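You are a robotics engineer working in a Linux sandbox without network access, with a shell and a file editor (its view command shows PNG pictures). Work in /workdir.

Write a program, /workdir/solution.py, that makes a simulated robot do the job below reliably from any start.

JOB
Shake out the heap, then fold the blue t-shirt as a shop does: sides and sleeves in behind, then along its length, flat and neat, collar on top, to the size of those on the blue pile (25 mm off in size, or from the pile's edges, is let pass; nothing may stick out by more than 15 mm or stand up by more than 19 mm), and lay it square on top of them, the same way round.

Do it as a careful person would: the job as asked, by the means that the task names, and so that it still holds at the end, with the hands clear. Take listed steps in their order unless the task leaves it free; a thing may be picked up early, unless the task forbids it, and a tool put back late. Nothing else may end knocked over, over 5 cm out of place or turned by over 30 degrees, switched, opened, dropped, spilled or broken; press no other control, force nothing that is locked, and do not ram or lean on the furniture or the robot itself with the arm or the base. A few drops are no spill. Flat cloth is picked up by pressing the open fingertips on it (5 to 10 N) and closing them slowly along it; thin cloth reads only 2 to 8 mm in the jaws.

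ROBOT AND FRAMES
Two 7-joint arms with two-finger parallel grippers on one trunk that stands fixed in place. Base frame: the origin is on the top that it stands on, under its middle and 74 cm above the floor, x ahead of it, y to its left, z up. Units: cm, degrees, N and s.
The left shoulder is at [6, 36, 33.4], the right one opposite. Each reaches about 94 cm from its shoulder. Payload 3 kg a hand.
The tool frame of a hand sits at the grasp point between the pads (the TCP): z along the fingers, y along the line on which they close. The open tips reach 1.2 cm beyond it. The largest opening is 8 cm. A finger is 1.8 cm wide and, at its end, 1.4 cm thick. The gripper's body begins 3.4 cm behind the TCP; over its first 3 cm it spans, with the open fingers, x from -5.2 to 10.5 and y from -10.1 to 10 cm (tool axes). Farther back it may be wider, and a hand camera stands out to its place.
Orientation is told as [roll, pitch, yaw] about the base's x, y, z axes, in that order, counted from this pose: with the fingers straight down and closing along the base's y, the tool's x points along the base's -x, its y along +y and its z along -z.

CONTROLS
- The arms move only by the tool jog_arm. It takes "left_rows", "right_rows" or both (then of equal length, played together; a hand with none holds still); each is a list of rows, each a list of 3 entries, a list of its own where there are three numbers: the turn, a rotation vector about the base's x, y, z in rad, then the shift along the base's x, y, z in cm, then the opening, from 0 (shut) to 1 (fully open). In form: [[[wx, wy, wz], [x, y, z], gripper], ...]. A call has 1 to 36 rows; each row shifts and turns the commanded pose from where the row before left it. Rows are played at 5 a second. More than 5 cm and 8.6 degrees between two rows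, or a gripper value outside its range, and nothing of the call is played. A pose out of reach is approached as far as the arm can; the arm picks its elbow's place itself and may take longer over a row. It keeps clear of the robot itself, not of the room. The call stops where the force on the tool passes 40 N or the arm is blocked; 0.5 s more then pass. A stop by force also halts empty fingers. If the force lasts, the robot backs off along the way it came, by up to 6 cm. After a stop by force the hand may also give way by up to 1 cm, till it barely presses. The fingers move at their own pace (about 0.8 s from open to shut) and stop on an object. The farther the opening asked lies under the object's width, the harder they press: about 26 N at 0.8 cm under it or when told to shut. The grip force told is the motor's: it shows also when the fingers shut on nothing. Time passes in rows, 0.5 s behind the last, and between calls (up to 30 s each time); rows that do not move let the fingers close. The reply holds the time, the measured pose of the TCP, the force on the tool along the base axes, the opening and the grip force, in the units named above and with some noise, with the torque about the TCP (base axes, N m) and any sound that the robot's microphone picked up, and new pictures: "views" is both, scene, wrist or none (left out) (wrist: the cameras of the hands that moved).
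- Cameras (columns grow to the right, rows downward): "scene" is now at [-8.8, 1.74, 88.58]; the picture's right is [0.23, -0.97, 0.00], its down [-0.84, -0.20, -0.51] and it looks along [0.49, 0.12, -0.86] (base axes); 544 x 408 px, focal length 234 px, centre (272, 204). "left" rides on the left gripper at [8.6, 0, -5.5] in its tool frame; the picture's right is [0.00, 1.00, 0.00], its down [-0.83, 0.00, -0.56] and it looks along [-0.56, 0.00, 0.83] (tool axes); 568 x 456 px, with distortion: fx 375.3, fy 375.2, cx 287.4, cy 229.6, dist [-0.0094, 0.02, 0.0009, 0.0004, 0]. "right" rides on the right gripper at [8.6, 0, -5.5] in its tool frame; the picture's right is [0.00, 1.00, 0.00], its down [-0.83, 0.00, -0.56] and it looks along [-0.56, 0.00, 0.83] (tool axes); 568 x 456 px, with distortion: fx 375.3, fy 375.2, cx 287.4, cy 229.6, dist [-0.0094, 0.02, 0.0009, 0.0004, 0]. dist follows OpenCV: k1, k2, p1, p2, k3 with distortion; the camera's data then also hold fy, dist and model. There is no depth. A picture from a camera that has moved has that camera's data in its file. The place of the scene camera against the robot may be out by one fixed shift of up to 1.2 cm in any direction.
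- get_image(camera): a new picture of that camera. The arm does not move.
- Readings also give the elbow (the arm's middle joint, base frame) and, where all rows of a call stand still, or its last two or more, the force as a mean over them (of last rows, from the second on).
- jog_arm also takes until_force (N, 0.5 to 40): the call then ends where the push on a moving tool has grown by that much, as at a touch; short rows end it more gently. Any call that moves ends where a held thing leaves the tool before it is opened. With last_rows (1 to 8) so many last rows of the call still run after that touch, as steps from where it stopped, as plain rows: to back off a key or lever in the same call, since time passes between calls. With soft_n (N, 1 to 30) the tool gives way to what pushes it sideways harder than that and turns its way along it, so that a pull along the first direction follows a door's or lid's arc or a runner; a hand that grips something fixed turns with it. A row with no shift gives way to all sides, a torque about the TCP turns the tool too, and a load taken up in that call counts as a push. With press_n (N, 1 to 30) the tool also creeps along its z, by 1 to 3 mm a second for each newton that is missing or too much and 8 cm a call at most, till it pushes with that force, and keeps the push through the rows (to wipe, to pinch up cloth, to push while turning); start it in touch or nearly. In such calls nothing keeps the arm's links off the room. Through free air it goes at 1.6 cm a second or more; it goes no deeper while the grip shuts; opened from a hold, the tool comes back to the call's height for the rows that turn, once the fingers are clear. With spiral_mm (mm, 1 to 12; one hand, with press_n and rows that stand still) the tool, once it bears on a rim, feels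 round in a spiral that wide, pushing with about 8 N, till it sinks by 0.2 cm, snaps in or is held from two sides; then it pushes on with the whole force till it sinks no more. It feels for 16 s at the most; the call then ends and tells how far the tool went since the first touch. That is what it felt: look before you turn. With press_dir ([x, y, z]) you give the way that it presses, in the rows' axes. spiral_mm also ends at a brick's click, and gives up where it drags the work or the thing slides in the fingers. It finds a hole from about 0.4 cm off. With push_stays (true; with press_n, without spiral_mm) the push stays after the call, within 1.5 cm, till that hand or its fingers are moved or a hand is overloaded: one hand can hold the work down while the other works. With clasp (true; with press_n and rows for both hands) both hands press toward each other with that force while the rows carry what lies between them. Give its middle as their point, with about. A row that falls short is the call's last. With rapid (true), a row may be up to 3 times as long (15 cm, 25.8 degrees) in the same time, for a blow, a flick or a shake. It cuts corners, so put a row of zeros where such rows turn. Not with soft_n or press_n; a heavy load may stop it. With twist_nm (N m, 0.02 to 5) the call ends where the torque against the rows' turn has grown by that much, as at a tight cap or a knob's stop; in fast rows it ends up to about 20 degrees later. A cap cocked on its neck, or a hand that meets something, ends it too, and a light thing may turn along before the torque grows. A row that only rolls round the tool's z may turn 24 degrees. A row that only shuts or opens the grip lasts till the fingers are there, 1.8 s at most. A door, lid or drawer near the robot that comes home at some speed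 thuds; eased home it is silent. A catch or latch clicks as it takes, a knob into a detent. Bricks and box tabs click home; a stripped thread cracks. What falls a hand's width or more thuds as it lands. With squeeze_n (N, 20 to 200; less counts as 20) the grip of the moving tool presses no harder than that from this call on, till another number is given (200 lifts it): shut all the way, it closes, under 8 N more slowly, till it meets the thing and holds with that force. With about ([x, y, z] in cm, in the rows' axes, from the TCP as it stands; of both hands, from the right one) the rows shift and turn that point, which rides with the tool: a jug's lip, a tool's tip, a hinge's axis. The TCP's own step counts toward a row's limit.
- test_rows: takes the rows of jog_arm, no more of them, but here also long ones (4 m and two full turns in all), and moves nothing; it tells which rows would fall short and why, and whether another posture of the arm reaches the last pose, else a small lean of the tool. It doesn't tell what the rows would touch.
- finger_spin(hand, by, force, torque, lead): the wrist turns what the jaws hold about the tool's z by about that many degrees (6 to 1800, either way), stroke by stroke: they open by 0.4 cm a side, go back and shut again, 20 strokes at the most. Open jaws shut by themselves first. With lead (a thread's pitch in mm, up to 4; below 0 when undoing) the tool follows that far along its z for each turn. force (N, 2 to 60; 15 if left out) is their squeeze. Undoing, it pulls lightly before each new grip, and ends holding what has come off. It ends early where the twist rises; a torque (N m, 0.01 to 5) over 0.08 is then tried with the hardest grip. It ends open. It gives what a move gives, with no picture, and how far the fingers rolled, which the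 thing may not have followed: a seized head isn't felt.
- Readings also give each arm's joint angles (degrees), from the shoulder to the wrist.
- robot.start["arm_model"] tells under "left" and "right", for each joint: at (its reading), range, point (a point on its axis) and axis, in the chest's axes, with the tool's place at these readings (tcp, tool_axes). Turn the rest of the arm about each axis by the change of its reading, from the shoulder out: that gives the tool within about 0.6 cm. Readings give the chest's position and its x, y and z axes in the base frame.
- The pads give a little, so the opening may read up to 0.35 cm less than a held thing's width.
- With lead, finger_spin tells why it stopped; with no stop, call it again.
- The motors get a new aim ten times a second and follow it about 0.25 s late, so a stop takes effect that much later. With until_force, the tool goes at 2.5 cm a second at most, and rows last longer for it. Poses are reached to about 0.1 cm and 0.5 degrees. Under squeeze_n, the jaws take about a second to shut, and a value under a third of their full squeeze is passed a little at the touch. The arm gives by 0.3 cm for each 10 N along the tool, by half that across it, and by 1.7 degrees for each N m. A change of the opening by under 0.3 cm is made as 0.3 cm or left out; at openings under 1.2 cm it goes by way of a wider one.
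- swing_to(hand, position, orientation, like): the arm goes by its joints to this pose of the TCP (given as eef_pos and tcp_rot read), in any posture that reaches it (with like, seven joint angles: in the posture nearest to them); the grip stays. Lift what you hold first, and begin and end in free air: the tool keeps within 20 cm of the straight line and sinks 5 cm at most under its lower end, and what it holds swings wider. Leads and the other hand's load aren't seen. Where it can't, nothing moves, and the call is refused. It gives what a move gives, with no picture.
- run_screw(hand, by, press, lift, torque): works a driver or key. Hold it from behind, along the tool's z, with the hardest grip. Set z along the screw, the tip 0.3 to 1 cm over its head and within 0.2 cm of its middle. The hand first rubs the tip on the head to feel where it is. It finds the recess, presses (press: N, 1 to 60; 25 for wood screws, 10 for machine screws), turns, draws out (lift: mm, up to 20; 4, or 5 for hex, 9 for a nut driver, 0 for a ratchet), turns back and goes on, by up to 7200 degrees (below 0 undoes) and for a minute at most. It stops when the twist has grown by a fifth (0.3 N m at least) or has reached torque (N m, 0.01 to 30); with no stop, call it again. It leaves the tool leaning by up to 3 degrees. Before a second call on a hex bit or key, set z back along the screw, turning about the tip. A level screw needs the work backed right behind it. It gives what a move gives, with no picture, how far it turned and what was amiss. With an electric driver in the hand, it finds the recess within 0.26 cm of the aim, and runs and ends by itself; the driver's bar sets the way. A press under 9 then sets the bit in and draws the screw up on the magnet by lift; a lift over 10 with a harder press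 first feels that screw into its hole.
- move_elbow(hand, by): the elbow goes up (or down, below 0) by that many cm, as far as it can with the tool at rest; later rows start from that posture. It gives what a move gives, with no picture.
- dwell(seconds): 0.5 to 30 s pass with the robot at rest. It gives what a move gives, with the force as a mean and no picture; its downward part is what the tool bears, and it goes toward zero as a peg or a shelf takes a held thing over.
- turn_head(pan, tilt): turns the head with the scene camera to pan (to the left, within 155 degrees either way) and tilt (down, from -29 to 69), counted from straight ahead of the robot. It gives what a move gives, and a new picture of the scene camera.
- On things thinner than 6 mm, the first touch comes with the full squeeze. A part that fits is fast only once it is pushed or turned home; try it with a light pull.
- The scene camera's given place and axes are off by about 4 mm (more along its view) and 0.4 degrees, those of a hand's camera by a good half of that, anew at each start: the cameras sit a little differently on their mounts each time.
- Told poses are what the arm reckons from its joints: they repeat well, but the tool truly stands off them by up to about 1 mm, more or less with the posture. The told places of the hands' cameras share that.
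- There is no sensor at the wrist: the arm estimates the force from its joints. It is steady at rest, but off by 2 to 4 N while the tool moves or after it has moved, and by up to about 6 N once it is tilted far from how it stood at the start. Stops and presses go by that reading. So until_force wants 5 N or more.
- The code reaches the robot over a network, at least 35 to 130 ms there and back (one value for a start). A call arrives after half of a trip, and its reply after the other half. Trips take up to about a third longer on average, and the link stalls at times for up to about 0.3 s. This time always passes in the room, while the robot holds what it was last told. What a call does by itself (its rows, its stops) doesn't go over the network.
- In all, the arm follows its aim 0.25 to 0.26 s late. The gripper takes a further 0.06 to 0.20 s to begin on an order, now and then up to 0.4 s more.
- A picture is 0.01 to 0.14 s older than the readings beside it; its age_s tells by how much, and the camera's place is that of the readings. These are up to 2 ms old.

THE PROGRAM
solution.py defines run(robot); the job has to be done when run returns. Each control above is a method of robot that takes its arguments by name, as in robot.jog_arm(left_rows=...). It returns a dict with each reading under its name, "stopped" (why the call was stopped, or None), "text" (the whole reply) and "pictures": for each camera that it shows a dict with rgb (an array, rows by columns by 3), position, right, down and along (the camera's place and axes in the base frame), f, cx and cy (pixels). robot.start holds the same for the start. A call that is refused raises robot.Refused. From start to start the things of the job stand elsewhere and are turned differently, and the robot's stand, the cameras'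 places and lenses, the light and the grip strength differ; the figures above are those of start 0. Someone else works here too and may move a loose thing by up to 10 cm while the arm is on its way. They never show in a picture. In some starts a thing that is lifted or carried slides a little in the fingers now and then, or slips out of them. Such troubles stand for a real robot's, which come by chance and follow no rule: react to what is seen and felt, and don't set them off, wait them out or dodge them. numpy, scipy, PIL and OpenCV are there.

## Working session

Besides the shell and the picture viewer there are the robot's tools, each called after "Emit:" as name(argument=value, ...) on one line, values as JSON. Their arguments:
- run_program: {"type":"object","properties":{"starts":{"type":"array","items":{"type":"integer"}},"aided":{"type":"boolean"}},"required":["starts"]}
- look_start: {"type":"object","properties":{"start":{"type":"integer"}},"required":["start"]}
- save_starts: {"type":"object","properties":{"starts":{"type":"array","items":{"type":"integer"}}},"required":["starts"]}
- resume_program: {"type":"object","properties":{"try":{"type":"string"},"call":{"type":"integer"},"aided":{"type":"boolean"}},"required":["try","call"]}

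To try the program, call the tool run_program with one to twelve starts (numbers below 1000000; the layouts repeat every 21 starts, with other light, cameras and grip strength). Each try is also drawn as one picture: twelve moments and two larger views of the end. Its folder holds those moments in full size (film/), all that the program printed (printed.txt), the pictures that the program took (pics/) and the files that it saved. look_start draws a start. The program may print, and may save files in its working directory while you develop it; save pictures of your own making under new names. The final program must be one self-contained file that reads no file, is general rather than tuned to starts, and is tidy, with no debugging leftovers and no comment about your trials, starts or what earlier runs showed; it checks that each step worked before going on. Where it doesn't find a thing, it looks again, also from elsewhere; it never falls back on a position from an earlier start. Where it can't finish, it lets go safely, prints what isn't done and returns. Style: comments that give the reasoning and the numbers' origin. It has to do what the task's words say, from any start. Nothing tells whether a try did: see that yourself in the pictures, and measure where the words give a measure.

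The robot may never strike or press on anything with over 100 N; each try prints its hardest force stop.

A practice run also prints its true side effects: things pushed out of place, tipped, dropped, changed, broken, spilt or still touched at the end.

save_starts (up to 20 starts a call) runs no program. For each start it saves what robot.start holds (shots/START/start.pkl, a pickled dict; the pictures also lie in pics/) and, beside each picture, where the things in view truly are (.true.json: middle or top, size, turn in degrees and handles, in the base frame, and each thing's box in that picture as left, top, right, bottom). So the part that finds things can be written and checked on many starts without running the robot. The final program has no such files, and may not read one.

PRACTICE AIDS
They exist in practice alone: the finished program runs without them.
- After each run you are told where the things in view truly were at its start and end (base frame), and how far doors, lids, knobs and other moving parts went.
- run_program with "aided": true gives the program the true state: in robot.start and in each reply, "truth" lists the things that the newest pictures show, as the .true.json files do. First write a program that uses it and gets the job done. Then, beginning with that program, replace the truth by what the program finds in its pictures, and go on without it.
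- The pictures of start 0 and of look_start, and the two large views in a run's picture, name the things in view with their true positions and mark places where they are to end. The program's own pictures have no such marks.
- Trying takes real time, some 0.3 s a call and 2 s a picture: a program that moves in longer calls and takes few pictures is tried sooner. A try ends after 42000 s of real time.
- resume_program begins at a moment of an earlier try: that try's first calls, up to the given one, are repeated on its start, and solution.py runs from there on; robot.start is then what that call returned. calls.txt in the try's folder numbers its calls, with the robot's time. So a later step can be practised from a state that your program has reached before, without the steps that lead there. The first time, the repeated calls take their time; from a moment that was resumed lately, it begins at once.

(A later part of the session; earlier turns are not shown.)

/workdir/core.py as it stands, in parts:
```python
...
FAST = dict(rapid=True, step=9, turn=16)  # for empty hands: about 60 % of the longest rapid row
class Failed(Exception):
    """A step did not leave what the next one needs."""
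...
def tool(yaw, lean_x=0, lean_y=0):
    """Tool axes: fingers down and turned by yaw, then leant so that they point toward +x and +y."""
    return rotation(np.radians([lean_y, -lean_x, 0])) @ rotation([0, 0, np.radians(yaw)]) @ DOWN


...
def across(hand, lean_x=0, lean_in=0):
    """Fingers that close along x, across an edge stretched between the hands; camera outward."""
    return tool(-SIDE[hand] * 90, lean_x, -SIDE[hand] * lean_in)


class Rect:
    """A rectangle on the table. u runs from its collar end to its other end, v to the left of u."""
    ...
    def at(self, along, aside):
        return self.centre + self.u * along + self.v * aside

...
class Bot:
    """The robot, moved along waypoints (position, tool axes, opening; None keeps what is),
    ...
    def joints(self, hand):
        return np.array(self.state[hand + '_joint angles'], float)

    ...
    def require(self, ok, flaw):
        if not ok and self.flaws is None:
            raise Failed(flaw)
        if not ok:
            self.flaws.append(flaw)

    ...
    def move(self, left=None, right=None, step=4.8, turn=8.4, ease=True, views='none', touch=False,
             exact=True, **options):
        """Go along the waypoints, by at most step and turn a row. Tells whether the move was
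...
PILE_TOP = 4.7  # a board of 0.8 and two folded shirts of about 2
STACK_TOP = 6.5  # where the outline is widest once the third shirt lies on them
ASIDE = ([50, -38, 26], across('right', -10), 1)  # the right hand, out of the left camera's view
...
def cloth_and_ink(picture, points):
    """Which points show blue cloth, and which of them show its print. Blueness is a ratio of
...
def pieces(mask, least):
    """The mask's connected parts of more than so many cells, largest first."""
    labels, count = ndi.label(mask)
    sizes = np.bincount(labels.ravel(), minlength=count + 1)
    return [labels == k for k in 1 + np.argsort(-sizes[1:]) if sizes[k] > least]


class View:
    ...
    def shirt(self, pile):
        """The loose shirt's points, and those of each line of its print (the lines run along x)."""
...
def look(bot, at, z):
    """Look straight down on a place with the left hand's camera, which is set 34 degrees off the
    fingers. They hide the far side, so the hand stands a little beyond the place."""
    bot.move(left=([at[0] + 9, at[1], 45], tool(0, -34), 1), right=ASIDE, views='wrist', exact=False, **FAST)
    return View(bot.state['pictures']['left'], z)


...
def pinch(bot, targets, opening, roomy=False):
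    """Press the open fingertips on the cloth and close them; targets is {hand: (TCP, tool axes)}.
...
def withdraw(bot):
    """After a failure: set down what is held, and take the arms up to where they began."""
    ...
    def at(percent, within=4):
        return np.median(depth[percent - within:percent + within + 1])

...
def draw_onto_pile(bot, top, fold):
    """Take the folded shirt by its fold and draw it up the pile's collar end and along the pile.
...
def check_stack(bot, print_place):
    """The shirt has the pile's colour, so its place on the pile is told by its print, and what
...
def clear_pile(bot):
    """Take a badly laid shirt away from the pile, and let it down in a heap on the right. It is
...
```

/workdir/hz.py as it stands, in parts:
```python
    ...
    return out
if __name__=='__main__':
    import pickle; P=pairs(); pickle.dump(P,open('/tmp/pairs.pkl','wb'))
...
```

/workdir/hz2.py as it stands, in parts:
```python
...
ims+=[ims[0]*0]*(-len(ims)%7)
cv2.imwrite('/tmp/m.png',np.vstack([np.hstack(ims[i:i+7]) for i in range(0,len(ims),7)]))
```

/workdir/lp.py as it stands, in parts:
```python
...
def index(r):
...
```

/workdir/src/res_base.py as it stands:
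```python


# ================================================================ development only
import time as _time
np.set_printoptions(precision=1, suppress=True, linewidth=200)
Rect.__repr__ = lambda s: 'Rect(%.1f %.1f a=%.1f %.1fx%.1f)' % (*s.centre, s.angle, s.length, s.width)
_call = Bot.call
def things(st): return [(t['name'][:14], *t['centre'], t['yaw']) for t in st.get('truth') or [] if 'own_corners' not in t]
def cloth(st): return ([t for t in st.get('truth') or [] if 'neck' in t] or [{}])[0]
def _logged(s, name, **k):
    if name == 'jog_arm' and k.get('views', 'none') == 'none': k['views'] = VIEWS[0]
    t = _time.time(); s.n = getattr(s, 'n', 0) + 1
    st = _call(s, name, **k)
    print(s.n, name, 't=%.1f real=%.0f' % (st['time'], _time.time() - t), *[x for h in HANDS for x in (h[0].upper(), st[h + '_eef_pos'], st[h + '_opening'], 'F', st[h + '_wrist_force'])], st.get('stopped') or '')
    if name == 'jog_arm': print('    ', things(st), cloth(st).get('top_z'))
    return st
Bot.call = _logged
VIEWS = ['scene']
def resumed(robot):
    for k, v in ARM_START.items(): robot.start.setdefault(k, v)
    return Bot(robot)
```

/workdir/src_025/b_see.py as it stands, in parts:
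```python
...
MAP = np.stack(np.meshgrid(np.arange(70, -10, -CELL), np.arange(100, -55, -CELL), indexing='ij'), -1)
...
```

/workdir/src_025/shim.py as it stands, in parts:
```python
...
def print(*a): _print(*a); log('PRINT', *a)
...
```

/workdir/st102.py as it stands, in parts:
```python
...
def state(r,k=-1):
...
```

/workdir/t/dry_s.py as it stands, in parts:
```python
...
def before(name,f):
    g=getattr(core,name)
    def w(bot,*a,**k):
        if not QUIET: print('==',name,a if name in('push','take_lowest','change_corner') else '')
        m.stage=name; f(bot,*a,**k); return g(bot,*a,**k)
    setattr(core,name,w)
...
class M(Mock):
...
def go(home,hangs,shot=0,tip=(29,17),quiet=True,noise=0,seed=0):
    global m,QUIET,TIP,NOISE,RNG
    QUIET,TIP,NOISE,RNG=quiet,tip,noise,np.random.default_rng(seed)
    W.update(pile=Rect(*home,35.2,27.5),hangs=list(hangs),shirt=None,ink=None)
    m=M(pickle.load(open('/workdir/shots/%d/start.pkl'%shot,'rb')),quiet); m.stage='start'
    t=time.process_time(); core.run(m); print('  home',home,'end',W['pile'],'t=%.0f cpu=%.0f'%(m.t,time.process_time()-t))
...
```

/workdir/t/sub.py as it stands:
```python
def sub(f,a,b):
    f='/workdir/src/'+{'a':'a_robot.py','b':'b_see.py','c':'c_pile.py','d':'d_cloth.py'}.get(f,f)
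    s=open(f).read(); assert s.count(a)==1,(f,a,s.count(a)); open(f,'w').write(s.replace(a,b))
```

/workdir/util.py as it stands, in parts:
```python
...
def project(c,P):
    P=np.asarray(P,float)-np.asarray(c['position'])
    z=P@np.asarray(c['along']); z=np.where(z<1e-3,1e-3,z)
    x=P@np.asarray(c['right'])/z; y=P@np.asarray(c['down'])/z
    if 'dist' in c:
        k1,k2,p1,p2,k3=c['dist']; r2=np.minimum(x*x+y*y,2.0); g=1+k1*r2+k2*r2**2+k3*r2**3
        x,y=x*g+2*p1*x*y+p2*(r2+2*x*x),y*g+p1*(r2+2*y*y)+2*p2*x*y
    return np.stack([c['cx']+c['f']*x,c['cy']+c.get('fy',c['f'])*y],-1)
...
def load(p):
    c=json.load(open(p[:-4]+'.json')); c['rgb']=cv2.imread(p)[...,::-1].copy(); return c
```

```bash
cd /workdir; cat > src/res_102.py <<'E'
import pickle
def run(robot):
    b = resumed(robot); VIEWS[0] = 'none'; S = {}
    b.pile = Rect((41.043,22.307),88.333,35.358,27.387); top = Rect((41.241,-24.270),89.171,35.658,25.015)
    fold = Rect((41.455,-3.237),88.627,0,26.283); b.flaws = []
    def keep(k, h='left'):
        S[k] = dict(b.state['pictures'][h], top_z=cloth(b.state).get('top_z')); pickle.dump(S, open('views.pkl', 'wb'))
    def pairs(name, c):
        for z in (45, 36):
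            for d in ((0, 0), (0, 12), (0, -12), (-10, 0), (7, 0)):
                b.move(left=([c[0] + 9 + d[0], c[1] + d[1], z], tool(0, -34), 1), views='wrist', exact=False, **FAST); keep((name, z, d))
    pairs('packet', (41, -12))
    VIEWS[0] = 'scene'
    draw_onto_pile(b, top, fold)
    VIEWS[0] = 'none'
    check_stack(b, np.array([1.206,0.031]))
    pairs('stack', b.pile.centre)
    f = b.pile.at(b.pile.length / 2, 0)
    try:
        b.move(left=[([f[0], f[1] + 26, 24], tool(-90, 0, -15), 1), ([f[0], f[1] + 26, 7.6], tool(-90, 0, -31), 1)], views='wrist', exact=False, **FAST); keep('end')
        b.move(left=([f[0], f[1] + 26, 30], tool(-90, 0, -10), 1), exact=False, **FAST)
        b.move(right=[([f[0], -15, 24], across('right', 0, 15), 1), ([f[0], -15, 7.6], across('right', 0, 31), 1)], views='wrist', exact=False, **FAST); keep('collar', 'right')
        b.move(right=ASIDE, **FAST)
    except Failed as e: print('side view', e); withdraw(b)
    spot = b.pile.at(2, 3); R = across('left')
    b.move(left=([*spot, 22], R, 1), **FAST)
    pinch(b, {'left': ([*spot, PILE_TOP + 1.7], R)}, 0.6)
    b.move(left=[(None, None, 0.3), (None, None, 0.3), ([*spot, 22], R, 0.3)])
    pairs('bump', b.pile.centre)
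E
./mk armstart.py src/res_base.py src/res_102.py; python3 -c "import solution"
```

```text
(no output)
```

Emit:
resume_program(try="025_start102", call=84, aided=true)

```text
start 102: the program ran to its end; ended at 347 s after 51 calls; force stops 0; side effects: shirt board was pushed out of place; picture: runs/027_start102/film.png
truly, at the start (base frame, cm): blue t-shirt middle [39.2, 9.2, 4.4], its own corners (two of the hem, then the upper outer ends) [[40.1, -0.2, 0.4], [37.4, 10.2, 0.2], [51.8, 1.1, 1.2], [33.3, 2.3, 0.1]], the middle of its top edge [42.4, 20.1, 0.5], 12% lying open
truly, at the end (base frame, cm): blue t-shirt middle [40.8, 24.7, 5.8], its own corners (two of the hem, then the upper outer ends) [[42.4, 10.0, 5.5], [37.6, 10.5, 5.7], [46.7, 18.3, 5.7], [35.1, 19.6, 6.3]], the middle of its top edge [40.9, 7.2, 4.9], 27% lying open; folded blue t-shirt middle [40.9, 22.2, 3.7], turned 178.0 degrees; folded blue t-shirt middle [40.9, 21.6, 1.7], turned 175.0 degrees; shirt board middle [40.8, 23.2, 0.4], turned 170.0 degrees
3, -1.3] 
     [('folded blue t-', 40.9, 22.2, 3.7, 178.0), ('folded blue t-', 40.9, 21.6, 1.7, 175.0), ('shirt board', 40.8, 23.2, 0.4, 170.0)] 8.3
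42 jog_arm t=333.8 real=4 L [50.05, 22.37, 45.04] 7.96 F [0.0, 0.0, 0.2] R [50.02, -37.85, 25.94] 7.99 F [-1.4, -1.5, -0.8] 
     [('folded blue t-', 40.9, 22.2, 3.7, 178.0), ('folded blue t-', 40.9, 21.6, 1.7, 175.0)] 8.3
43 jog_arm t=334.9 real=3 L [50.05, 34.31, 44.87] 7.96 F [0.2, -0.1, 0.3] R [50.03, -37.83, 25.92] 7.99 F [-0.4, -0.9, -1.0] 
     [('folded blue t-', 40.9, 22.2, 3.7, 178.0)] 8.3
44 jog_arm t=336.9 real=4 L [50.09, 10.37, 45.07] 7.96 F [0.0, 0.8, -0.4] R [50.0, -37.81, 25.91] 7.99 F [-0.6, -0.3, -0.5] 
     [('folded blue t-', 40.9, 22.2, 3.7, 178.0)] 8.3
45 jog_arm t=338.0 real=2 L [40.05, 22.37, 45.02] 7.96 F [-0.3, 0.1, 0.0] R [50.01, -37.86, 25.91] 7.99 F [-1.5, -0.9, -0.6] 
     [('folded blue t-', 40.9, 22.2, 3.7, 178.0), ('folded blue t-', 40.9, 21.6, 1.7, 175.0), ('shirt board', 40.8, 23.2, 0.4, 170.0)] 8.3
46 jog_arm t=339.9 real=4 L [56.91, 22.21, 45.02] 7.96 F [0.0, 1.1, 0.3] R [50.0, -37.86, 25.89] 7.99 F [-1.2, -1.4, -0.3] 
     [('folded blue t-', 40.9, 22.2, 3.7, 178.0)] 8.3
47 jog_arm t=341.7 real=4 L [50.23, 22.22, 35.97] 7.96 F [0.2, 0.4, -0.6] R [50.04, -37.87, 25.91] 7.99 F [-0.6, -1.1, -0.2] 
     [('folded blue t-', 40.9, 22.2, 3.7, 178.0), ('folded blue t-', 40.9, 21.6, 1.7, 175.0), ('shirt board', 40.8, 23.2, 0.4, 170.0)] 8.3
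48 jog_arm t=342.8 real=3 L [50.03, 34.36, 36.06] 7.96 F [0.3, -1.2, -0.5] R [50.05, -37.83, 25.89] 7.99 F [-1.5, -1.3, 0.0] 
     [('folded blue t-', 40.9, 22.2, 3.7, 178.0), ('folded blue t-', 40.9, 21.6, 1.7, 175.0), ('shirt board', 40.8, 23.2, 0.4, 170.0)] 8.3
49 jog_arm t=344.8 real=4 L [50.03, 10.27, 35.97] 7.96 F [0.3, 0.4, -0.4] R [50.04, -37.86, 25.91] 7.99 F [-1.1, -1.3, -0.7] 
     [('folded blue t-', 40.9, 22.2, 3.7, 178.0), ('folded blue t-', 40.9, 21.6, 1.7, 175.0), ('shirt board', 40.8, 23.2, 0.4, 170.0)] 8.3
50 jog_arm t=346.0 real=3 L [39.93, 22.43, 36.01] 7.96 F [1.0, -0.9, 0.4] R [50.04, -37.79, 25.92] 7.99 F [-1.0, -1.0, -1.0] 
     [('folded blue t-', 40.9, 22.2, 3.7, 178.0), ('folded blue t-', 40.9, 21.6, 1.7, 175.0), ('shirt board', 40.8, 23.2, 0.4, 170.0)] 8.3
51 jog_arm t=347.3 real=3 L [57.09, 22.26, 35.97] 7.96 F [-1.6, 0.7, -0.4] R [50.08, -37.88, 25.93] 7.99 F [-1.5, -1.8, -0.4] 
     [('folded blue t-', 40.9, 22.2, 3.7, 178.0), ('folded blue t-', 40.9, 21.6, 1.7, 175.0), ('shirt board', 40.8, 23.2, 0.4, 170.0)] 8.3
```

```bash
cd /workdir; ./mk; cp runs/027_start102/views.pkl views027.pkl; cat > hz4.py <<'E'
import pickle,numpy as np,cv2,time
from util import *
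S=pickle.load(open('views027.pkl','rb'))
print({k:v['top_z'] for k,v in S.items() if isinstance(k,str) or k[1:]==(45,(0,0))})
def band(c,s1=1.2,s2=4):
    g=np.log(c['rgb'].astype(np.float32).sum(2)+20)
    return np.tanh((cv2.GaussianBlur(g,(0,0),s1)-cv2.GaussianBlur(g,(0,0),s2))/0.02).astype(np.float32)
def sweep(pics,c,zs,win=1.0,res=.25):
    X,Y=np.meshgrid(np.arange(c[0]+17,c[0]-17,-res),np.arange(c[1]+21,c[1]-21,-res),indexing='ij')
    G=[band(p) for p in pics]; B=lambda v:cv2.GaussianBlur(v,(0,0),win/res); C=[]
    for z in zs:
        W=[]
        for p,g in zip(pics,G):
            uv=project(p,np.dstack([X,Y,X*0+z])).astype(np.float32); W.append(cv2.remap(g,uv[...,0],uv[...,1],1))
        W=np.array(W); n=len(W)
        C.append((B(W.sum(0)**2)/B((W**2).sum(0))-1)/(n-1))
    C=np.array(C); return zs[C.argmax(0)],C.max(0)
if __name__=='__main__':
  rows=[]
  for name,c,z0 in (('packet',(41,-19),0),('stack',(41,22.3),4.7),('bump',(41,22.3),4.7)):
    row=[]
    for z,D in ((45,[(0,12),(0,-12)]),(45,[(0,0),(0,12),(0,-12)]),(45,[(0,0),(0,12),(0,-12),(-10,0)]),(36,[(0,0),(0,12),(0,-12),(-10,0)])):
        H,C=sweep([S[name,z,d] for d in D],c,np.arange(z0-1,z0+7,.1))
        im=cv2.applyColorMap(np.clip((H-z0)/4.5*255,0,255).astype(np.uint8),cv2.COLORMAP_TURBO); im[C<0.4]=0
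        im=cv2.resize(im,None,fx=2.6,fy=2.6,interpolation=0)
        for i in range(12,H.shape[0],14):
            for j in range(10,H.shape[1]-5,14):
                if C[i,j]>.4: cv2.putText(im,'%d'%round((H[i,j]-z0)*10),(int(j*2.6)-8,int(i*2.6)+4),0,0.36,(0,0,0),1)
        row.append(im)
    rows.append(np.hstack(row))
  im=np.vstack(rows); e=np.hstack([S[k]['rgb'][::-1,::-1,::-1][:220] for k in ('end','collar')])
  cv2.imwrite('/tmp/m.png',np.vstack([im,cv2.resize(e,(im.shape[1],int(220*im.shape[1]/e.shape[1])))]))
E
python3 hz4.py
```

```text
{('packet', 45, (0, 0)): 3.9, ('stack', 45, (0, 0)): 7.9, 'end': 7.9, 'collar': 7.9, ('bump', 45, (0, 0)): 8.3}
```

View /tmp/m.png

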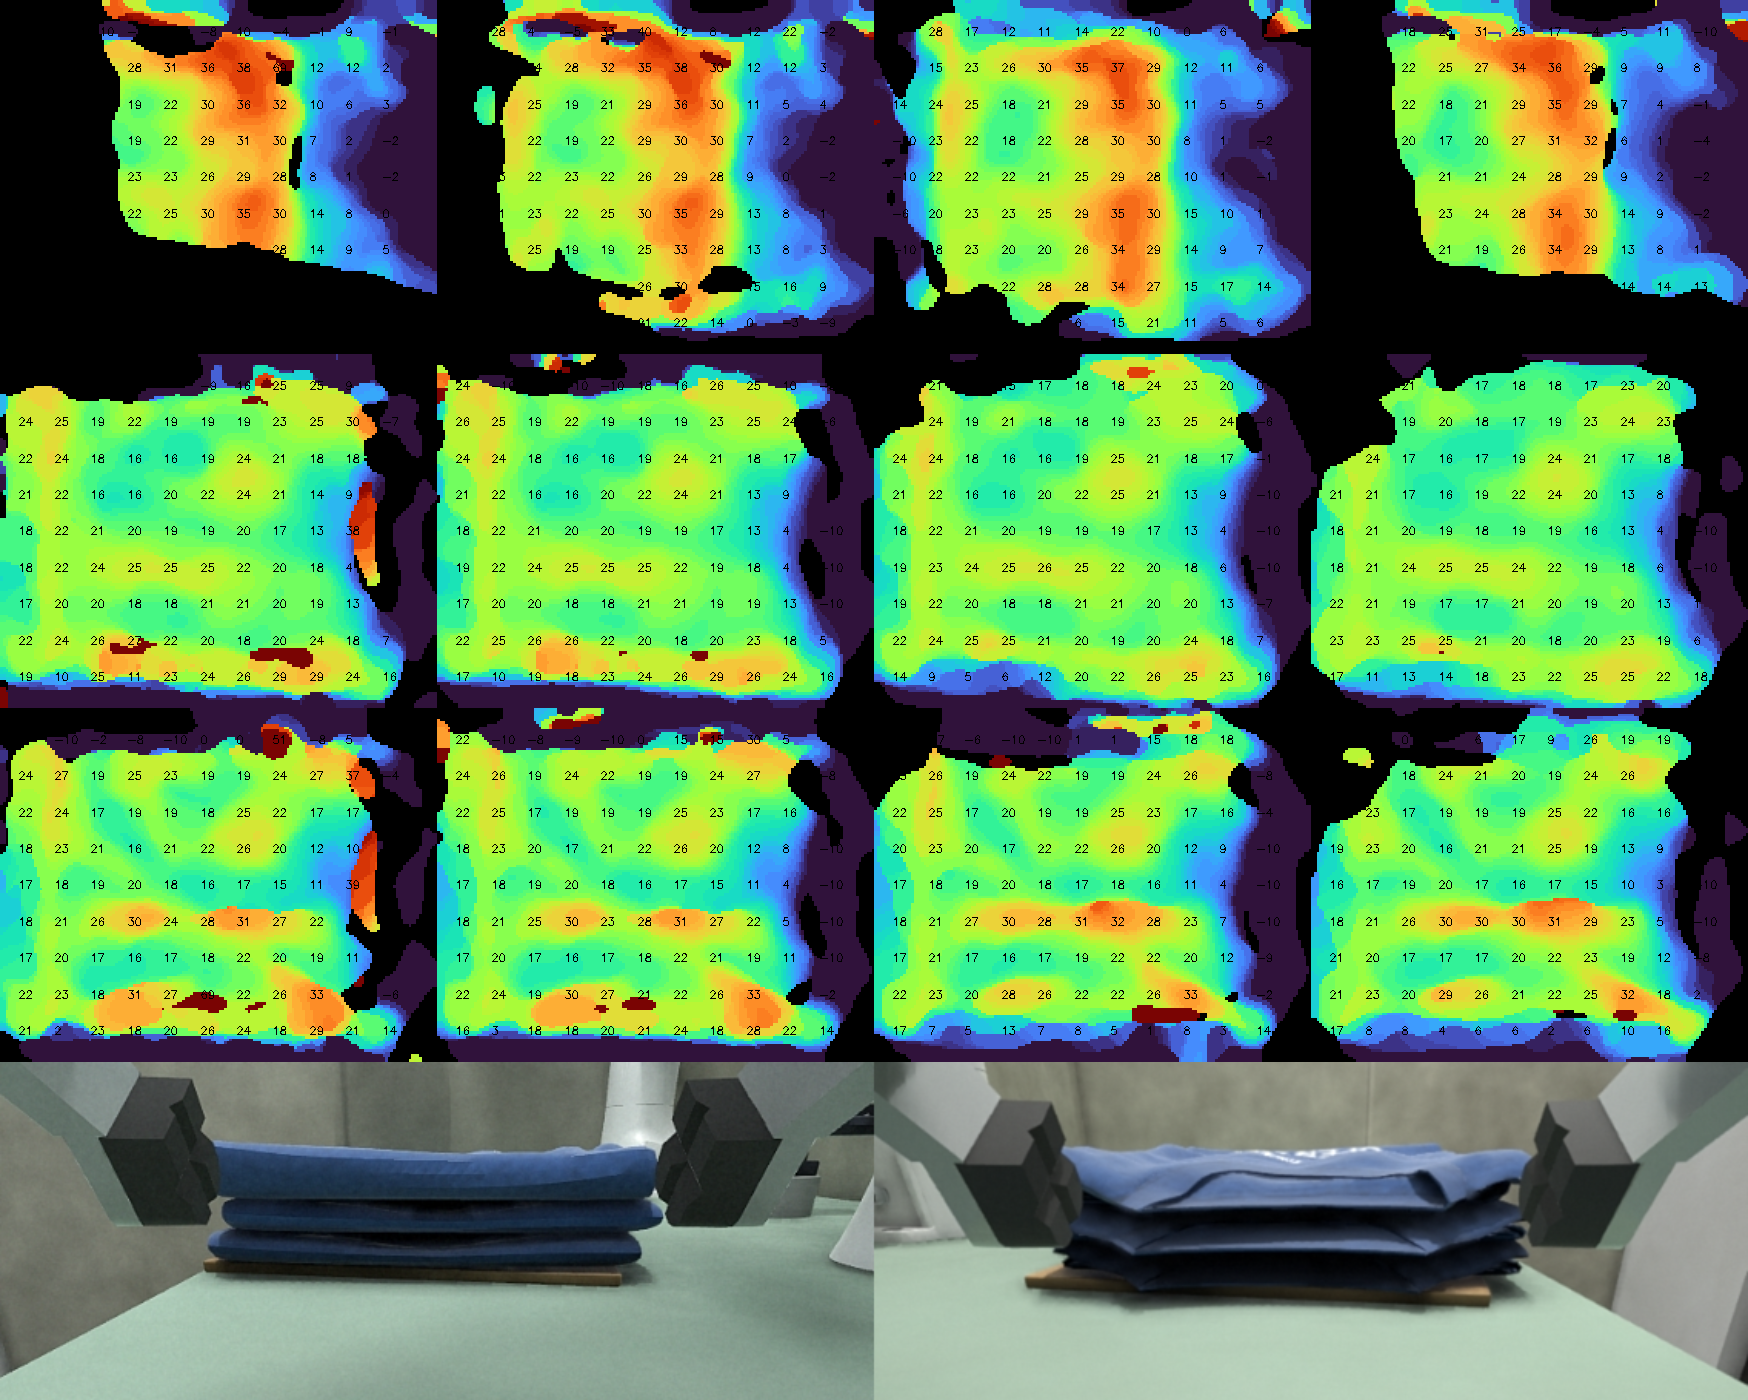

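```bash
cd /workdir; cat t/sub.py; cd t; python3 - <<'E'
from sub import sub
sub('b','''STACK_TOP = 6.5  # where the outline is widest once the third shirt lies on them
''','''STACK_TOP = 6.5  # where the outline is widest once the third shirt lies on them
FACE = 7.0  # that shirt's face: its loose layers are a little thicker than the pile's
''')
sub('b','''def corner(points, toward, among=True):''','''def highest_point(bot):
    """The stack's height, from its outline against the wall. Leant by 48 degrees, the left hand has
    its fingers above the view and its camera 2.7 cm below the TCP. That is about level with the top
    of the stack, so it matters little how far off the highest point is."""
    pile = bot.pile
    spot, R = pile.at(pile.length / 2 + 16, 0), tool(pile.angle - 180, *-48 * pile.u)
    above = [*spot, 28], R, 1
    bot.move(left=above, exact=False, **FAST)
    bot.move(left=([*spot, FACE + 4.2], R, 1), views='wrist', exact=False, touch=True)
    picture = bot.state['pictures']['left']
    bot.move(left=above, exact=False, **FAST)
    z, aside = np.meshgrid(np.arange(1, 12, 0.1), np.arange(-22, 22, 0.2))
    cloth = cloth_and_ink(picture, np.dstack([pile.at(8, aside[..., None]), z]))[0]
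    parts = pieces(ndi.binary_opening(cloth), 100)
    if not parts:
        raise Failed('the pile is not seen from its end')
    return z[parts[0]].max()


def corner(points, toward, among=True):''')
sub('d','''    skew = np.degrees(np.arctan2(ends[0] - ends[1], np.ptp(sides) - 6))
''','''    skew = np.degrees(np.arctan2(ends[0] - ends[1], np.ptp(sides) - 6))
    bot.require(abs(skew) < 5.2, 'the fold lies askew')  # 2.5 cm over the pile's width
''')
sub('d','for z in (STACK_TOP, PILE_TOP + 2.5))','for z in (STACK_TOP, FACE))')
sub('d','''def check_stack(bot, print_place):''','''def check_flat(bot):
    """Layers that are bunched up inside do not show from above."""
    rise = highest_point(bot) - FACE
    print(f'Its highest point stands {rise:.1f} cm above the face of a flat shirt.')
    bot.require(rise < 1.9, 'the shirt does not lie flat')


def check_stack(bot, print_place):''')
sub('d','''        check_stack(bot, print_place)
    except Failed:
        withdraw(bot)
        clear_pile(bot)''','''        check_stack(bot, print_place)
        check_flat(bot)
    except Failed:
        withdraw(bot)
        clear_pile(bot)''')
E
cd ..; ./mk; cat t/dry_s.py; sed -n 1,80p mock.py
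```

```text
def sub(f,a,b):
    f='/workdir/src/'+{'a':'a_robot.py','b':'b_see.py','c':'c_pile.py','d':'d_cloth.py'}.get(f,f)
    s=open(f).read(); assert s.count(a)==1,(f,a,s.count(a)); open(f,'w').write(s.replace(a,b))
import sys,time,pickle,copy; sys.path.insert(0,'/workdir')
import numpy as np, cv2, solution as core
from solution import both,Rect,MAP,heading,HANDS
from mock import Mock
np.set_printoptions(precision=1,suppress=True,linewidth=200)
Rect.__repr__=lambda s:'Rect(%.1f %.1f a=%.1f %.1fx%.1f)'%(*s.centre,s.angle,s.length,s.width)
W={'shirt':None,'ink':None,'pile':None,'hangs':[]}
def disc(c,r): return np.linalg.norm(MAP-c,axis=2)<r
def box(r): return r.outside(MAP)<0
def spike(a,b,w=8):
    a,b=np.array(a,float),np.array(b,float); r=Rect(a,heading(b-a)); q=r.local(MAP); L=np.linalg.norm(b-a)
    return (q[...,0]>0)&(np.abs(q[...,1])<w*(1-q[...,0]/L))
def fake(picture,points):
    p=W['pile']; cloth=box(p); ink=box(Rect(p.at(8,0),p.angle,13,15))
    if W['shirt'] is not None: cloth=cloth|W['shirt']
    if W['ink'] is not None: ink=ink|W['ink']
    return cloth,ink
core.cloth_and_ink=fake
def before(name,f):
    g=getattr(core,name)
    def w(bot,*a,**k):
        if not QUIET: print('==',name,a if name in('push','take_lowest','change_corner') else '')
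        m.stage=name; f(bot,*a,**k); return g(bot,*a,**k)
    setattr(core,name,w)
def after(name,f):
    g=getattr(core,name)
    def w(bot,*a,**k):
        r=g(bot,*a,**k); f(bot,*a,**k); return r
    setattr(core,name,w)
def S(shirt,ink=None): W['shirt'],W['ink']=shirt,ink
before('pick_up',lambda b:S(disc((43,10),9)|spike((43,10),TIP)))
before('take_lowest',lambda b,h:S(spike((46,-25),(47,3)) if h=='right' else spike((46,10),(48,-20))))
before('change_corner',lambda b,h,t,d,y:S(disc((40,0),12)|spike((40,0),(50,y) if y is not None else (52,13) if t[0]>0 else (24,-9) if h=='right' else (31,13))))
before('hold_up',lambda b:W.update(now=W['hangs'].pop(0)))
before('lay_face_up',lambda b:0)
before("fold_sides",lambda b:S(box(Rect((38.5,-6),90,58,30)),box(Rect((27,-10),90,2.5,14))))
before('see_strip',lambda b:S(box(Rect((40,-8),90,68,25)),box(Rect((40,-16),90,13,15))))
before('fold_length',lambda b,t:0)
before('see_packet',lambda b,t:S(box(Rect((40,-18.3),90,33.5,27))))
before('draw_onto_pile',lambda b,t,p:0)
before('check_stack',lambda b,p:S(None))
before('clear_pile',lambda b:S(box(Rect((42,-8),90,30,25))) if BESIDE else 0)
BESIDE=0
FAIL=[]
def chk(b,p):
    if FAIL: FAIL.pop(); raise core.Failed('forced')
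before('check_stack',chk)
before('slide_pile',lambda b,p:0)
def pushed(b,f):
    p=b.pile; W['pile']=p.moved(p.centre+RNG.normal(0,NOISE,2),p.angle+RNG.normal(0,3*NOISE)); print('   push',f,'->',W['pile'])
after('slide_pile',pushed)
H={'diagonal':(78,[2,8,16,43,43,42,39,37,31,22],0),'mirrored':(78,[2,8,16,43,43,42,39,37,31,22][::-1],0),'sleeves':(68,[6,11,50,50,50,49,49,48,48,5],.04),'sleeves-':(68,[6,11,50,50,50,49,49,48,48,5],0),'side':(58,[40,41,43,46,47,49,52,67,64,54],.04),'side-':(58,[40,41,43,46,47,49,52,67,64,54],0),'other':(45,[60]*10,0),'askew':(70,[5,15,25,28,20,26,21,15,10,5],0),'askew2':(74,[5,15,25,38,40,46,31,15,10,5],0),'askewR':(66,[5,15,20,20,20,20,21,25,33,25],0),'askewL':(74,[5,15,38,30,25,20,21,15,10,5],0),'wound':(43,[40,41,43,46,47,49,52,67,64,54],.04),'short':(68,[26]*10,0),'tangled':(68,[20]*10,0),'left':(58,[54,64,67,52,49,47,46,43,41,40],0)}
_widen=core.widen
core.widen=lambda b,span,**k:_widen(b,min(span,H[W['now']][0]) if span>70 else span,**k)
HEM=[36]
def outline(bot):
    if m.stage=='fold_sides': return np.full(101,float(HEM[0])),0
    s,d,i=H[W['now']]; return np.array(d,float)[np.minimum(np.arange(101)//10,9)],i
core.hanging_outline=outline
FL=[]
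core.flare=lambda b:FL.pop(0) if FL else 0
class M(Mock):
    def jog_arm(s,**k):
        import io,contextlib
        f=io.StringIO()
        with contextlib.redirect_stdout(f): r=Mock.jog_arm(s,**k)
        for l in f.getvalue().splitlines(): print(s.stage if QUIET else '',l)
        return r
def go(home,hangs,shot=0,tip=(29,17),quiet=True,noise=0,seed=0):
    global m,QUIET,TIP,NOISE,RNG
    QUIET,TIP,NOISE,RNG=quiet,tip,noise,np.random.default_rng(seed)
    W.update(pile=Rect(*home,35.2,27.5),hangs=list(hangs),shirt=None,ink=None)
    m=M(pickle.load(open('/workdir/shots/%d/start.pkl'%shot,'rb')),quiet); m.stage='start'
    t=time.process_time(); core.run(m); print('  home',home,'end',W['pile'],'t=%.0f cpu=%.0f'%(m.t,time.process_time()-t))
if __name__=='__main__':
    go(((35.1,51.9),1.7),['diagonal','side'],quiet=False)
"""Kinematic dry run: checks a program's moves for reach, elbow place and row limits."""
import numpy as np, pickle, copy
from kin import *
class Refused(Exception): pass
def segdist(a,b,c,d):
    t=np.linspace(0,1,9)[:,None]; return np.linalg.norm((a+(b-a)*t)[:,None]-(c+(d-c)*t)[None],axis=2).min()
class Mock:
    Refused=Refused
    def __init__(s,st=None,quiet=False):
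        s.start=st or pickle.load(open('/workdir/shots/0/start.pkl','rb')); s.t=0; s.quiet=quiet
        s.q={h:np.array(s.start[h+'_joint angles'],float) for h in ARM}
        s.g={h:s.start[h+'_opening']/8 for h in ARM}
    def state(s):
        r=dict(s.start); r['time']=s.t; r['stopped']=None; r['text']=''
        for h,a in ARM.items():
            p,R,P,_=a.fk(s.q[h]); r[h+'_eef_pos']=np.round(p,1).tolist(); r[h+'_tcp_rot']=np.round(to_rpy(R),1).tolist(); r[h+'_opening']=max(0.6,s.g[h]*8); r[h+'_joint angles']=s.q[h].tolist(); r[h+'_elbow']=P[3].tolist()
        return r
    def gap(s):
        S={}
        for h,a in ARM.items():
            p,R,P,_=a.fk(s.q[h]); z=R[:,2]; y=R[:,1]; x=R[:,0]
            S[h]=[(P[3],P[4],6),(P[4],P[6],6.5),(P[6],p-z*10,5),(p-z*7-y*7.5,p-z*7+y*7.5,3.2),(p-z*7,p-z*6+x*8.6,2.5),(p-z*3,p,1.5),(P[1],P[3],7),(P[0]*[1,1,0],P[0],8.5)]
        return min((segdist(a,b,c,d)-r-t,i,j) for i,(a,b,r) in enumerate(S['left']) for j,(c,d,t) in enumerate(S['right']))
    def jog_arm(s,left_rows=None,right_rows=None,rapid=False,**k):
        R_={h:r for h,r in(('left',left_rows),('right',right_rows)) if r is not None}
        cur={h:ARM[h].fk(s.q[h])[:2] for h in R_}; worst={h:0 for h in R_}; E={h:[] for h in R_}; Q={h:[] for h in R_}; gap=(99,0,0)
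        n=len(left_rows or right_rows); assert 1<=n<=36 and all(len(r)==n for r in R_.values())
        for i in range(n):
            for h,rows in R_.items():
                w,d,g=rows[i]; p,R=cur[h]
                assert np.linalg.norm(d)<=5*(3 if rapid else 1) and np.degrees(np.linalg.norm(w))<=8.6*(3 if rapid else 1) and 0<=g<=1
                p=p+d; R=Rot.from_rotvec(w).as_matrix()@R; s.g[h]=g; cur[h]=(p,R)
                s.q[h],e,er,P=ARM[h].ik(s.q[h],p,R); worst[h]=max(worst[h],e,er/3); E[h]+=[P[3],P[4]]; Q[h].append(s.q[h])
            gap=min(gap,s.gap())
        for h in R_:
            e=np.array(E[h]); q=np.array(Q[h])
            flags=('SHORT %.1f '%worst[h] if worst[h]>0.3 else '')+('WALL ' if e[:,0].min()<-12 or e[::2,1].min()<-40.5 or e[:,1].min()<-46 else '')+('GAP %.1f %d %d '%gap if gap[0]<3 else '')+('Q6 ' if q[:,5].min()<-10 else '')
            if flags or not s.quiet: print('   t=%.0f'%s.t,h,np.round(cur[h][0]),'q',np.round(s.q[h]).astype(int),'min x %.0f min y %.0f q4 %.0f'%(e[:,0].min(),e[:,1].min(),q[:,3].max()),flags)
        s.t+=0.2*n+0.6
        return s.state()
    def swing_to(s,hand,position,orientation,like=None):
        if not s.quiet: print('   swing',hand,np.round(np.array(like)).astype(int))
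        s.q[hand]=ARM[hand].ik(like,np.array(position),rpy(*orientation))[0]; s.t+=1.5; return s.state()
    def move_elbow(s,hand,by): s.t+=1; return s.state()
    def test_rows(s,**k): return {'text':''}
    def get_image(s,camera): return s.state()
    def turn_head(s,**k): s.t+=1.3; return s.state()
    def dwell(s,seconds): s.t+=seconds; return s.state()
```

```bash
cd /workdir; python3 - <<'E'
import re
s=open('src/b_see.py').read()
a=s.index('def highest_point'); b=s.index('def corner(')
s=s[:a]+'''def highest_point(bot):
    """The stack's height, from its outline against the wall. Leant by 48 degrees, the left hand has
    its fingers above the view and its camera 2.7 cm below the TCP. That is about level with the top
    of the stack, so it matters little how far off the highest point is."""
    sight = Rect(bot.pile.centre, 105)  # from the left, and slanting so that no part of the robot is behind it
    spot, R = sight.at(bot.pile.length / 2 + 18, 0), tool(sight.angle - 180, *-48 * sight.u)
    above = [*spot, 28], R, 1
    bot.move(left=above, exact=False, **FAST)
    bot.move(left=([*spot, FACE + 4.2], R, 1), views='wrist', exact=False, touch=True)
    picture = bot.state['pictures']['left']
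    bot.move(left=above, exact=False, **FAST)
    z, aside = np.meshgrid(np.arange(1, 12, 0.1), np.arange(-22, 22, 0.2))
    cloth = cloth_and_ink(picture, np.dstack([sight.at(8, aside[..., None]), z]))[0]
    shirts = pieces(ndi.binary_opening(cloth), 1000)  # half of what the end of one shirt covers
    if not shirts:
        raise Failed('the pile is not seen from its end')
    return z[np.any(shirts, axis=0)].max()


'''+s[b:]
open('src/b_see.py','w').write(s)
E
./mk; cat > t/dry_h.py <<'E'
from dry_s import *
import dry_s
_f=core.cloth_and_ink
core.cloth_and_ink=lambda pic,P:_f(pic,P) if P.shape[:2]==MAP.shape[:2] else ((P[...,2]<8.1),None)
before('check_flat',lambda b:0)
if __name__=='__main__':
    for k,home in enumerate([((35.1,51.9),1.7),((31.8,57.6),0),((37,62.5),3),((31.4,59.7),8),((33,55),-5),((35,60),-8)]):
        go(home,['diagonal','sleeves','diagonal','side'],noise=0.6,seed=k,shot=k)
E
cd t; python3 dry_h.py 2>&1 | grep -v "push \[\|Shaken\|sides are"
```

```text
The shirt lies 0.1 cm from its place, and up to 0.1 cm over the edges of the pile.
Its highest point stands 1.0 cm above the face of a flat shirt.
The shirt lies 0.2 cm from its place, and up to 0.2 cm over the edges of the pile.
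The shirt lies folded on the pile.
  home ((35.1, 51.9), 1.7) end Rect(35.8 51.6 a=2.3 35.2x27.5) t=305 cpu=22
The shirt lies 0.3 cm from its place, and up to 0.0 cm over the edges of the pile.
Its highest point stands 1.0 cm above the face of a flat shirt.
The shirt lies 0.3 cm from its place, and up to 0.0 cm over the edges of the pile.
The shirt lies folded on the pile.
  home ((31.8, 57.6), 0) end Rect(31.5 58.5 a=1.8 35.0x27.2) t=299 cpu=18
The shirt lies 0.2 cm from its place, and up to 0.1 cm over the edges of the pile.
Its highest point stands 1.0 cm above the face of a flat shirt.
slide_pile    t=245 left [33. 34. 23.] q [ -31  -59   37  174   49   61 -117] min x -12 min y 20 q4 174 SHORT 2.0 
A push went wrong: there is no room for the arm
The shirt lies 0.2 cm from its place, and up to 0.1 cm over the edges of the pile.
The shirt lies folded on the pile.
  home ((37, 62.5), 3) end Rect(37.0 62.8 a=3.5 35.2x27.5) t=306 cpu=28
The shirt lies 0.2 cm from its place, and up to 0.1 cm over the edges of the pile.
Its highest point stands 1.0 cm above the face of a flat shirt.
A push went wrong: there is no room for the arm
The shirt lies 0.1 cm from its place, and up to 0.2 cm over the edges of the pile.
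The shirt lies folded on the pile.
  home ((31.4, 59.7), 8) end Rect(31.9 59.5 a=7.8 35.2x27.5) t=294 cpu=26
The shirt lies 0.2 cm from its place, and up to 0.1 cm over the edges of the pile.
Its highest point stands 1.0 cm above the face of a flat shirt.
slide_pile    t=233 left [35. 26. 22.] q [-23 -53  55 170  49  53 -99] min x -12 min y 21 q4 174 SHORT 0.5 WALL 
The shirt lies 0.3 cm from its place, and up to 0.3 cm over the edges of the pile.
The shirt lies folded on the pile.
  home ((33, 55), -5) end Rect(33.5 55.1 a=-5.2 35.2x27.5) t=303 cpu=26
The shirt lies 0.3 cm from its place, and up to 0.2 cm over the edges of the pile.
Its highest point stands 1.0 cm above the face of a flat shirt.
slide_pile    t=246 left [35. 18. 20.] q [-27 -50  72 159  41  55 -83] min x -12 min y 14 q4 174 WALL 
The shirt lies 0.1 cm from its place, and up to 0.2 cm over the edges of the pile.
The shirt lies folded on the pile.
  home ((35, 60), -8) end Rect(34.1 60.1 a=-8.1 35.2x27.5) t=339 cpu=20
```

```bash
cd /workdir/t; python3 - <<'E'
from sub import sub
sub('d','''        check_stack(bot, print_place)
        check_flat(bot)
''','''        check_flat(bot)
        check_stack(bot, print_place)
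''')
E
cd ..; ./mk; cd t; python3 dry_h.py 2>&1 | grep -v "push \[\|Shaken\|sides are\|from its place\|highest"
cat > dry_h2.py <<'E'
from dry_h import *
import dry_s
dry_s.QUIET=True
for x in (37,42,47):
  for y in (15,22,30):
    m=dry_s.m=M(pickle.load(open('/workdir/shots/0/start.pkl','rb')),True); m.stage='x'
    b=core.Bot(m); b.pile=W['pile']=Rect((x,y),90,35.3,27.5)
    b.move(left=([48,30,40],core.tool(-30,-10),1),right=core.ASIDE,**core.FAST)
    m.quiet=(x,y)!=(42,22)
    core.highest_point(b); core.look(b,b.pile.centre,6.5); print(x,y,b.joints('left'),m.t)
E
python3 dry_h2.py
```

```text
The shirt lies folded on the pile.
  home ((35.1, 51.9), 1.7) end Rect(35.8 51.6 a=2.3 35.2x27.5) t=303 cpu=25
The shirt lies folded on the pile.
  home ((31.8, 57.6), 0) end Rect(31.5 58.5 a=1.8 35.0x27.2) t=302 cpu=22
The shirt lies folded on the pile.
  home ((37, 62.5), 3) end Rect(37.0 62.8 a=3.5 35.2x27.5) t=304 cpu=27
The shirt lies folded on the pile.
  home ((31.4, 59.7), 8) end Rect(31.9 59.5 a=7.8 35.2x27.5) t=291 cpu=21
The shirt lies folded on the pile.
  home ((33, 55), -5) end Rect(33.5 55.1 a=-5.2 35.2x27.5) t=300 cpu=32
The shirt lies folded on the pile.
  home ((35, 60), -8) end Rect(34.1 60.1 a=-8.1 35.2x27.5) t=341 cpu=28
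37 15 [-13.5   1.5  35.4  98.2  12.2 112.1  23.5] 10.8
37 22 [-22.2  -3.2  35.7 102.4   9.9 113.3  14.2] 12.3
37 30 [-21.   -5.8  26.  105.2   5.3 113.9   4.8] 9.3
42 15 [-10.7  12.1  34.4  86.7   7.6 114.3  26.3] 12.3
x    t=2 left [33. 56. 28.] q [  15  -39  -68  147    7   74 -118] min x -9 min y 39 q4 151 
   swing left [ -52  -14   -5  144   33   86 -145]
x    t=5 left [33. 56. 11.] q [ -51   10   -3  147   40   65 -160] min x 7 min y 39 q4 148 
x    t=6 left [33. 56. 28.] q [ -52  -14   -5  144   33   86 -145] min x 6 min y 37 q4 148 
   swing left [ -30  -15  -26  145   29   83 -141]
x    t=9 left [51. 22. 45.] q [-18   8  34  91   6 115  18] min x -0 min y 25 q4 147 
x    t=9 right [ 50. -38.  26.] q [  8  -8 -10 137  -2  61 -91] min x 10 min y -38 q4 137 
42 22 [-17.9   7.6  33.7  91.4   5.7 114.9  17.7] 10.8
42 30 [-14.4   4.2  21.1  94.3   2.7 115.5   7.5] 9.3
47 15 [-12.8  25.6  42.2  71.7  -0.1 118.8  31.1] 9.3
47 22 [  3.   16.8  11.4  77.5   5.7 118.9  16.2] 9.3
47 30 [ -8.2  14.4  16.   81.    0.9 118.9   8.7] 9.3
```

```bash
cd /workdir; python3 - <<'E'
import pickle,numpy as np,cv2
from core import *
from util import load
S=pickle.load(open('views027.pkl','rb')); ims=[]
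def bl(p):
    log = np.log(cv2.GaussianBlur(p['rgb'].astype(np.float32), (0, 0), 0.8) + 8)
    b = log[..., 2] - (log[..., 0] + log[..., 1]) / 2
    return b-np.median(b[b < np.percentile(b, 5) + 0.35])
for k in ('end','collar'):
    p=S[k]; b=bl(p); sight=Rect((41,22.3),90)
    z, aside = np.meshgrid(np.arange(1, 12, 0.1), np.arange(-22, 22, 0.2))
    cloth = cloth_and_ink(p, np.dstack([sight.at(8, aside[..., None]), z]))[0]
    P=pieces(ndi.binary_opening(cloth),100); print(k,p['position'],[(q.sum(),z[q].max()) for q in P])
    ims.append(np.hstack([p['rgb'][::-1,::-1,::-1],cv2.applyColorMap(np.clip(b/0.6*255,0,255).astype(np.uint8),cv2.COLORMAP_TURBO)[::-1,::-1]])[:230])
cv2.imwrite('/tmp/m.png',np.vstack(ims))
for s in range(100,112):
    p=load('runs/025_start%d/pics/001_scene.png'%s); b=bl(p); print(s,'post %.2f'%np.percentile(b[350:400,240:304],90),'wall %.2f'%np.median(b[20:80,330:380]),'table %.2f'%np.median(b[250:300,330:380]))
E
```

```text
end [41.4  76.03  7.79] [(np.int64(10473), np.float64(7.900000000000006))]
collar [ 41.63 -25.27   7.8 ] [(np.int64(11007), np.float64(7.500000000000005))]
100 post 0.18 wall 0.03 table -0.00
101 post 0.16 wall 0.01 table -0.02
102 post 0.17 wall 0.01 table -0.01
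103 post 0.16 wall 0.01 table -0.02
104 post 0.17 wall 0.02 table -0.02
105 post 0.17 wall 0.02 table -0.01
106 post 0.17 wall 0.02 table -0.02
107 post 0.17 wall 0.02 table -0.01
108 post 0.17 wall 0.02 table -0.01
109 post 0.17 wall 0.02 table -0.01
110 post 0.16 wall 0.01 table -0.01
111 post 0.18 wall 0.03 table -0.01
```

View /tmp/m.png

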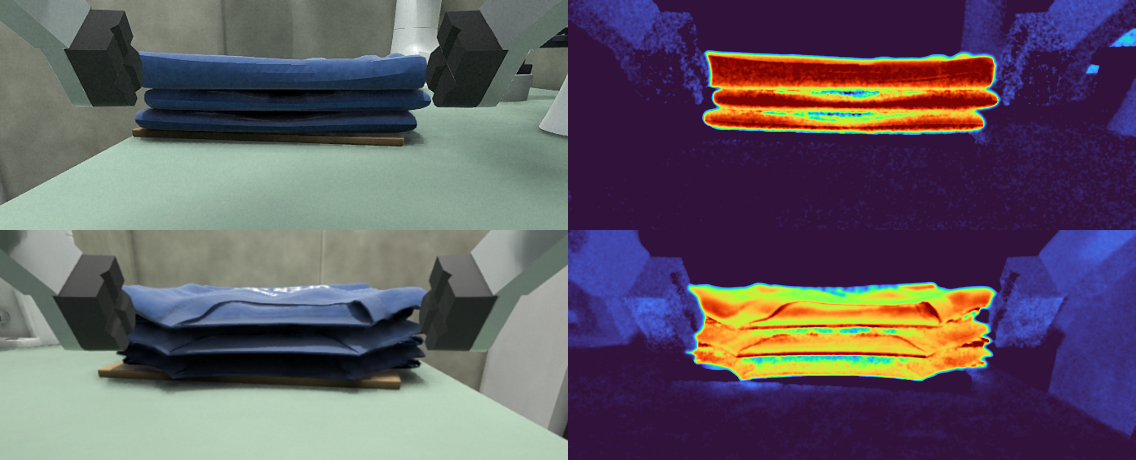

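```bash
cd /workdir; python3 - <<'E'
s=open('src/b_see.py').read()
a=s.index('def highest_point'); b=s.index('def corner(')
s=s[:a]+'''def highest_point(bot):
    """The stack's height, from its outline against the wall. Leant by 45 degrees, the left hand has
    its fingers above the view and its camera 2.2 cm below the TCP. That is about level with the top
    of the stack, so it matters little how far off the highest point is."""
    pile = bot.pile
    spot, R = pile.at(pile.length / 2 + 16, -2), tool(pile.angle - 180, *-45 * pile.u)
    above = [*spot, 28], tool(-60, 0, -20), 1
    bot.move(left=above, exact=False, **FAST)
    bot.move(left=([*spot, FACE + 3.8], R, 1), views='wrist', exact=False, touch=True)
    picture = bot.state['pictures']['left']
    bot.move(left=above, exact=False, **FAST)
    z, aside = np.meshgrid(np.arange(1, 12, 0.1), np.arange(-22, 22, 0.2))
    cloth = cloth_and_ink(picture, np.dstack([pile.at(8, aside[..., None]), z]))[0]
    shirts = pieces(ndi.binary_opening(cloth), 1000)  # a third of what the end of one shirt covers
    if not shirts:
        raise Failed('the pile is not seen from its end')
    return z[np.any(shirts, axis=0)].max()


'''+s[b:]
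open('src/b_see.py','w').write(s)
E
./mk; cd t; sed -i 's/for y in (15,22,30):/for y,a in ((15,90),(22,90),(30,90),(22,78),(22,102)):/; s/Rect((x,y),90,/Rect((x,y),a,/; s/m.quiet=(x,y)!=(42,22)/m.quiet=(x,y,a)!=(42,22,90)/; s/print(x,y,/print(x,y,a,/' dry_h2.py; python3 dry_h2.py;  python3 dry_h.py 2>&1 | grep -v "push \[\|Shaken\|sides are\|from its place\|highest"
```

```text
37 15 90 [-13.8   1.5  35.7  98.2  12.2 112.   23.5] 8.9
37 22 90 [-24.2  -3.3  37.7 102.4  10.  113.3  14. ] 9.100000000000001
37 30 90 [-32.   -6.5  36.2 105.2   6.  114.    3.6] 9.3
37 22 78 [-16.7  -3.1  30.5 102.4   9.7 113.2  14.4] 9.7
37 22 102 [-12.9  -2.9  26.8 102.5   9.6 113.2  14.6] 10.4
42 15 90 [ -5.6  11.4  28.5  86.7   8.5 114.4  25.3] 8.9
x    t=2 left [44. 56. 28.] q [  9 -14 -41 138   9  64 -95] min x 2 min y 38 q4 140 
   swing left [ -32  -11   -2  138   18   66 -103]
x    t=5 left [44. 56. 11.] q [ -35   20   -4  130   37   68 -156] min x 10 min y 39 q4 138 
x    t=6 left [44. 56. 28.] q [ -29  -11   -4  138   17   65 -102] min x 8 min y 38 q4 138 
x    t=8 left [51. 22. 45.] q [-15   7  30  91   6 115  17] min x 6 min y 25 q4 136 
x    t=8 right [ 50. -38.  26.] q [  8  -8 -10 137  -2  61 -91] min x 10 min y -38 q4 137 
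42 22 90 [-14.5   7.3  30.1  91.4   6.  114.9  17.3] 9.100000000000001
42 30 90 [  5.6   3.9   0.2  94.3   3.6 115.7   6.4] 9.3
42 22 78 [ 26.4   6.6 -14.   91.2   9.2 115.5  13.5] 8.2
42 22 102 [-20.9   7.9  37.1  91.3   5.3 114.9  18.1] 8.9
47 15 90 [ 28.6  21.1 -13.8  71.6  14.9 120.5  18.1] 7.4
47 22 90 [ 27.5  17.2 -18.8  77.4  11.4 119.8  10.6] 7.600000000000001
47 30 90 [-13.4  14.8  22.2  81.   -0.1 118.8   9.8] 9.100000000000001
47 22 78 [ 27.7  17.3 -19.2  77.3  11.5 119.9  10.5] 8.2
47 22 102 [-10.7  18.3  28.5  77.5   2.2 118.6  19.6] 8.9
The shirt lies folded on the pile.
  home ((35.1, 51.9), 1.7) end Rect(35.8 51.6 a=2.3 35.2x27.5) t=298 cpu=30
The shirt lies folded on the pile.
  home ((31.8, 57.6), 0) end Rect(31.5 58.5 a=1.8 35.0x27.2) t=299 cpu=20
The shirt lies folded on the pile.
  home ((37, 62.5), 3) end Rect(37.0 62.8 a=3.5 35.2x27.5) t=300 cpu=23
The shirt lies folded on the pile.
  home ((31.4, 59.7), 8) end Rect(31.9 59.5 a=7.8 35.2x27.5) t=285 cpu=16
The shirt lies folded on the pile.
  home ((33, 55), -5) end Rect(33.5 55.1 a=-5.2 35.2x27.5) t=299 cpu=27
The shirt lies folded on the pile.
  home ((35, 60), -8) end Rect(34.1 60.1 a=-8.1 35.2x27.5) t=336 cpu=25
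```

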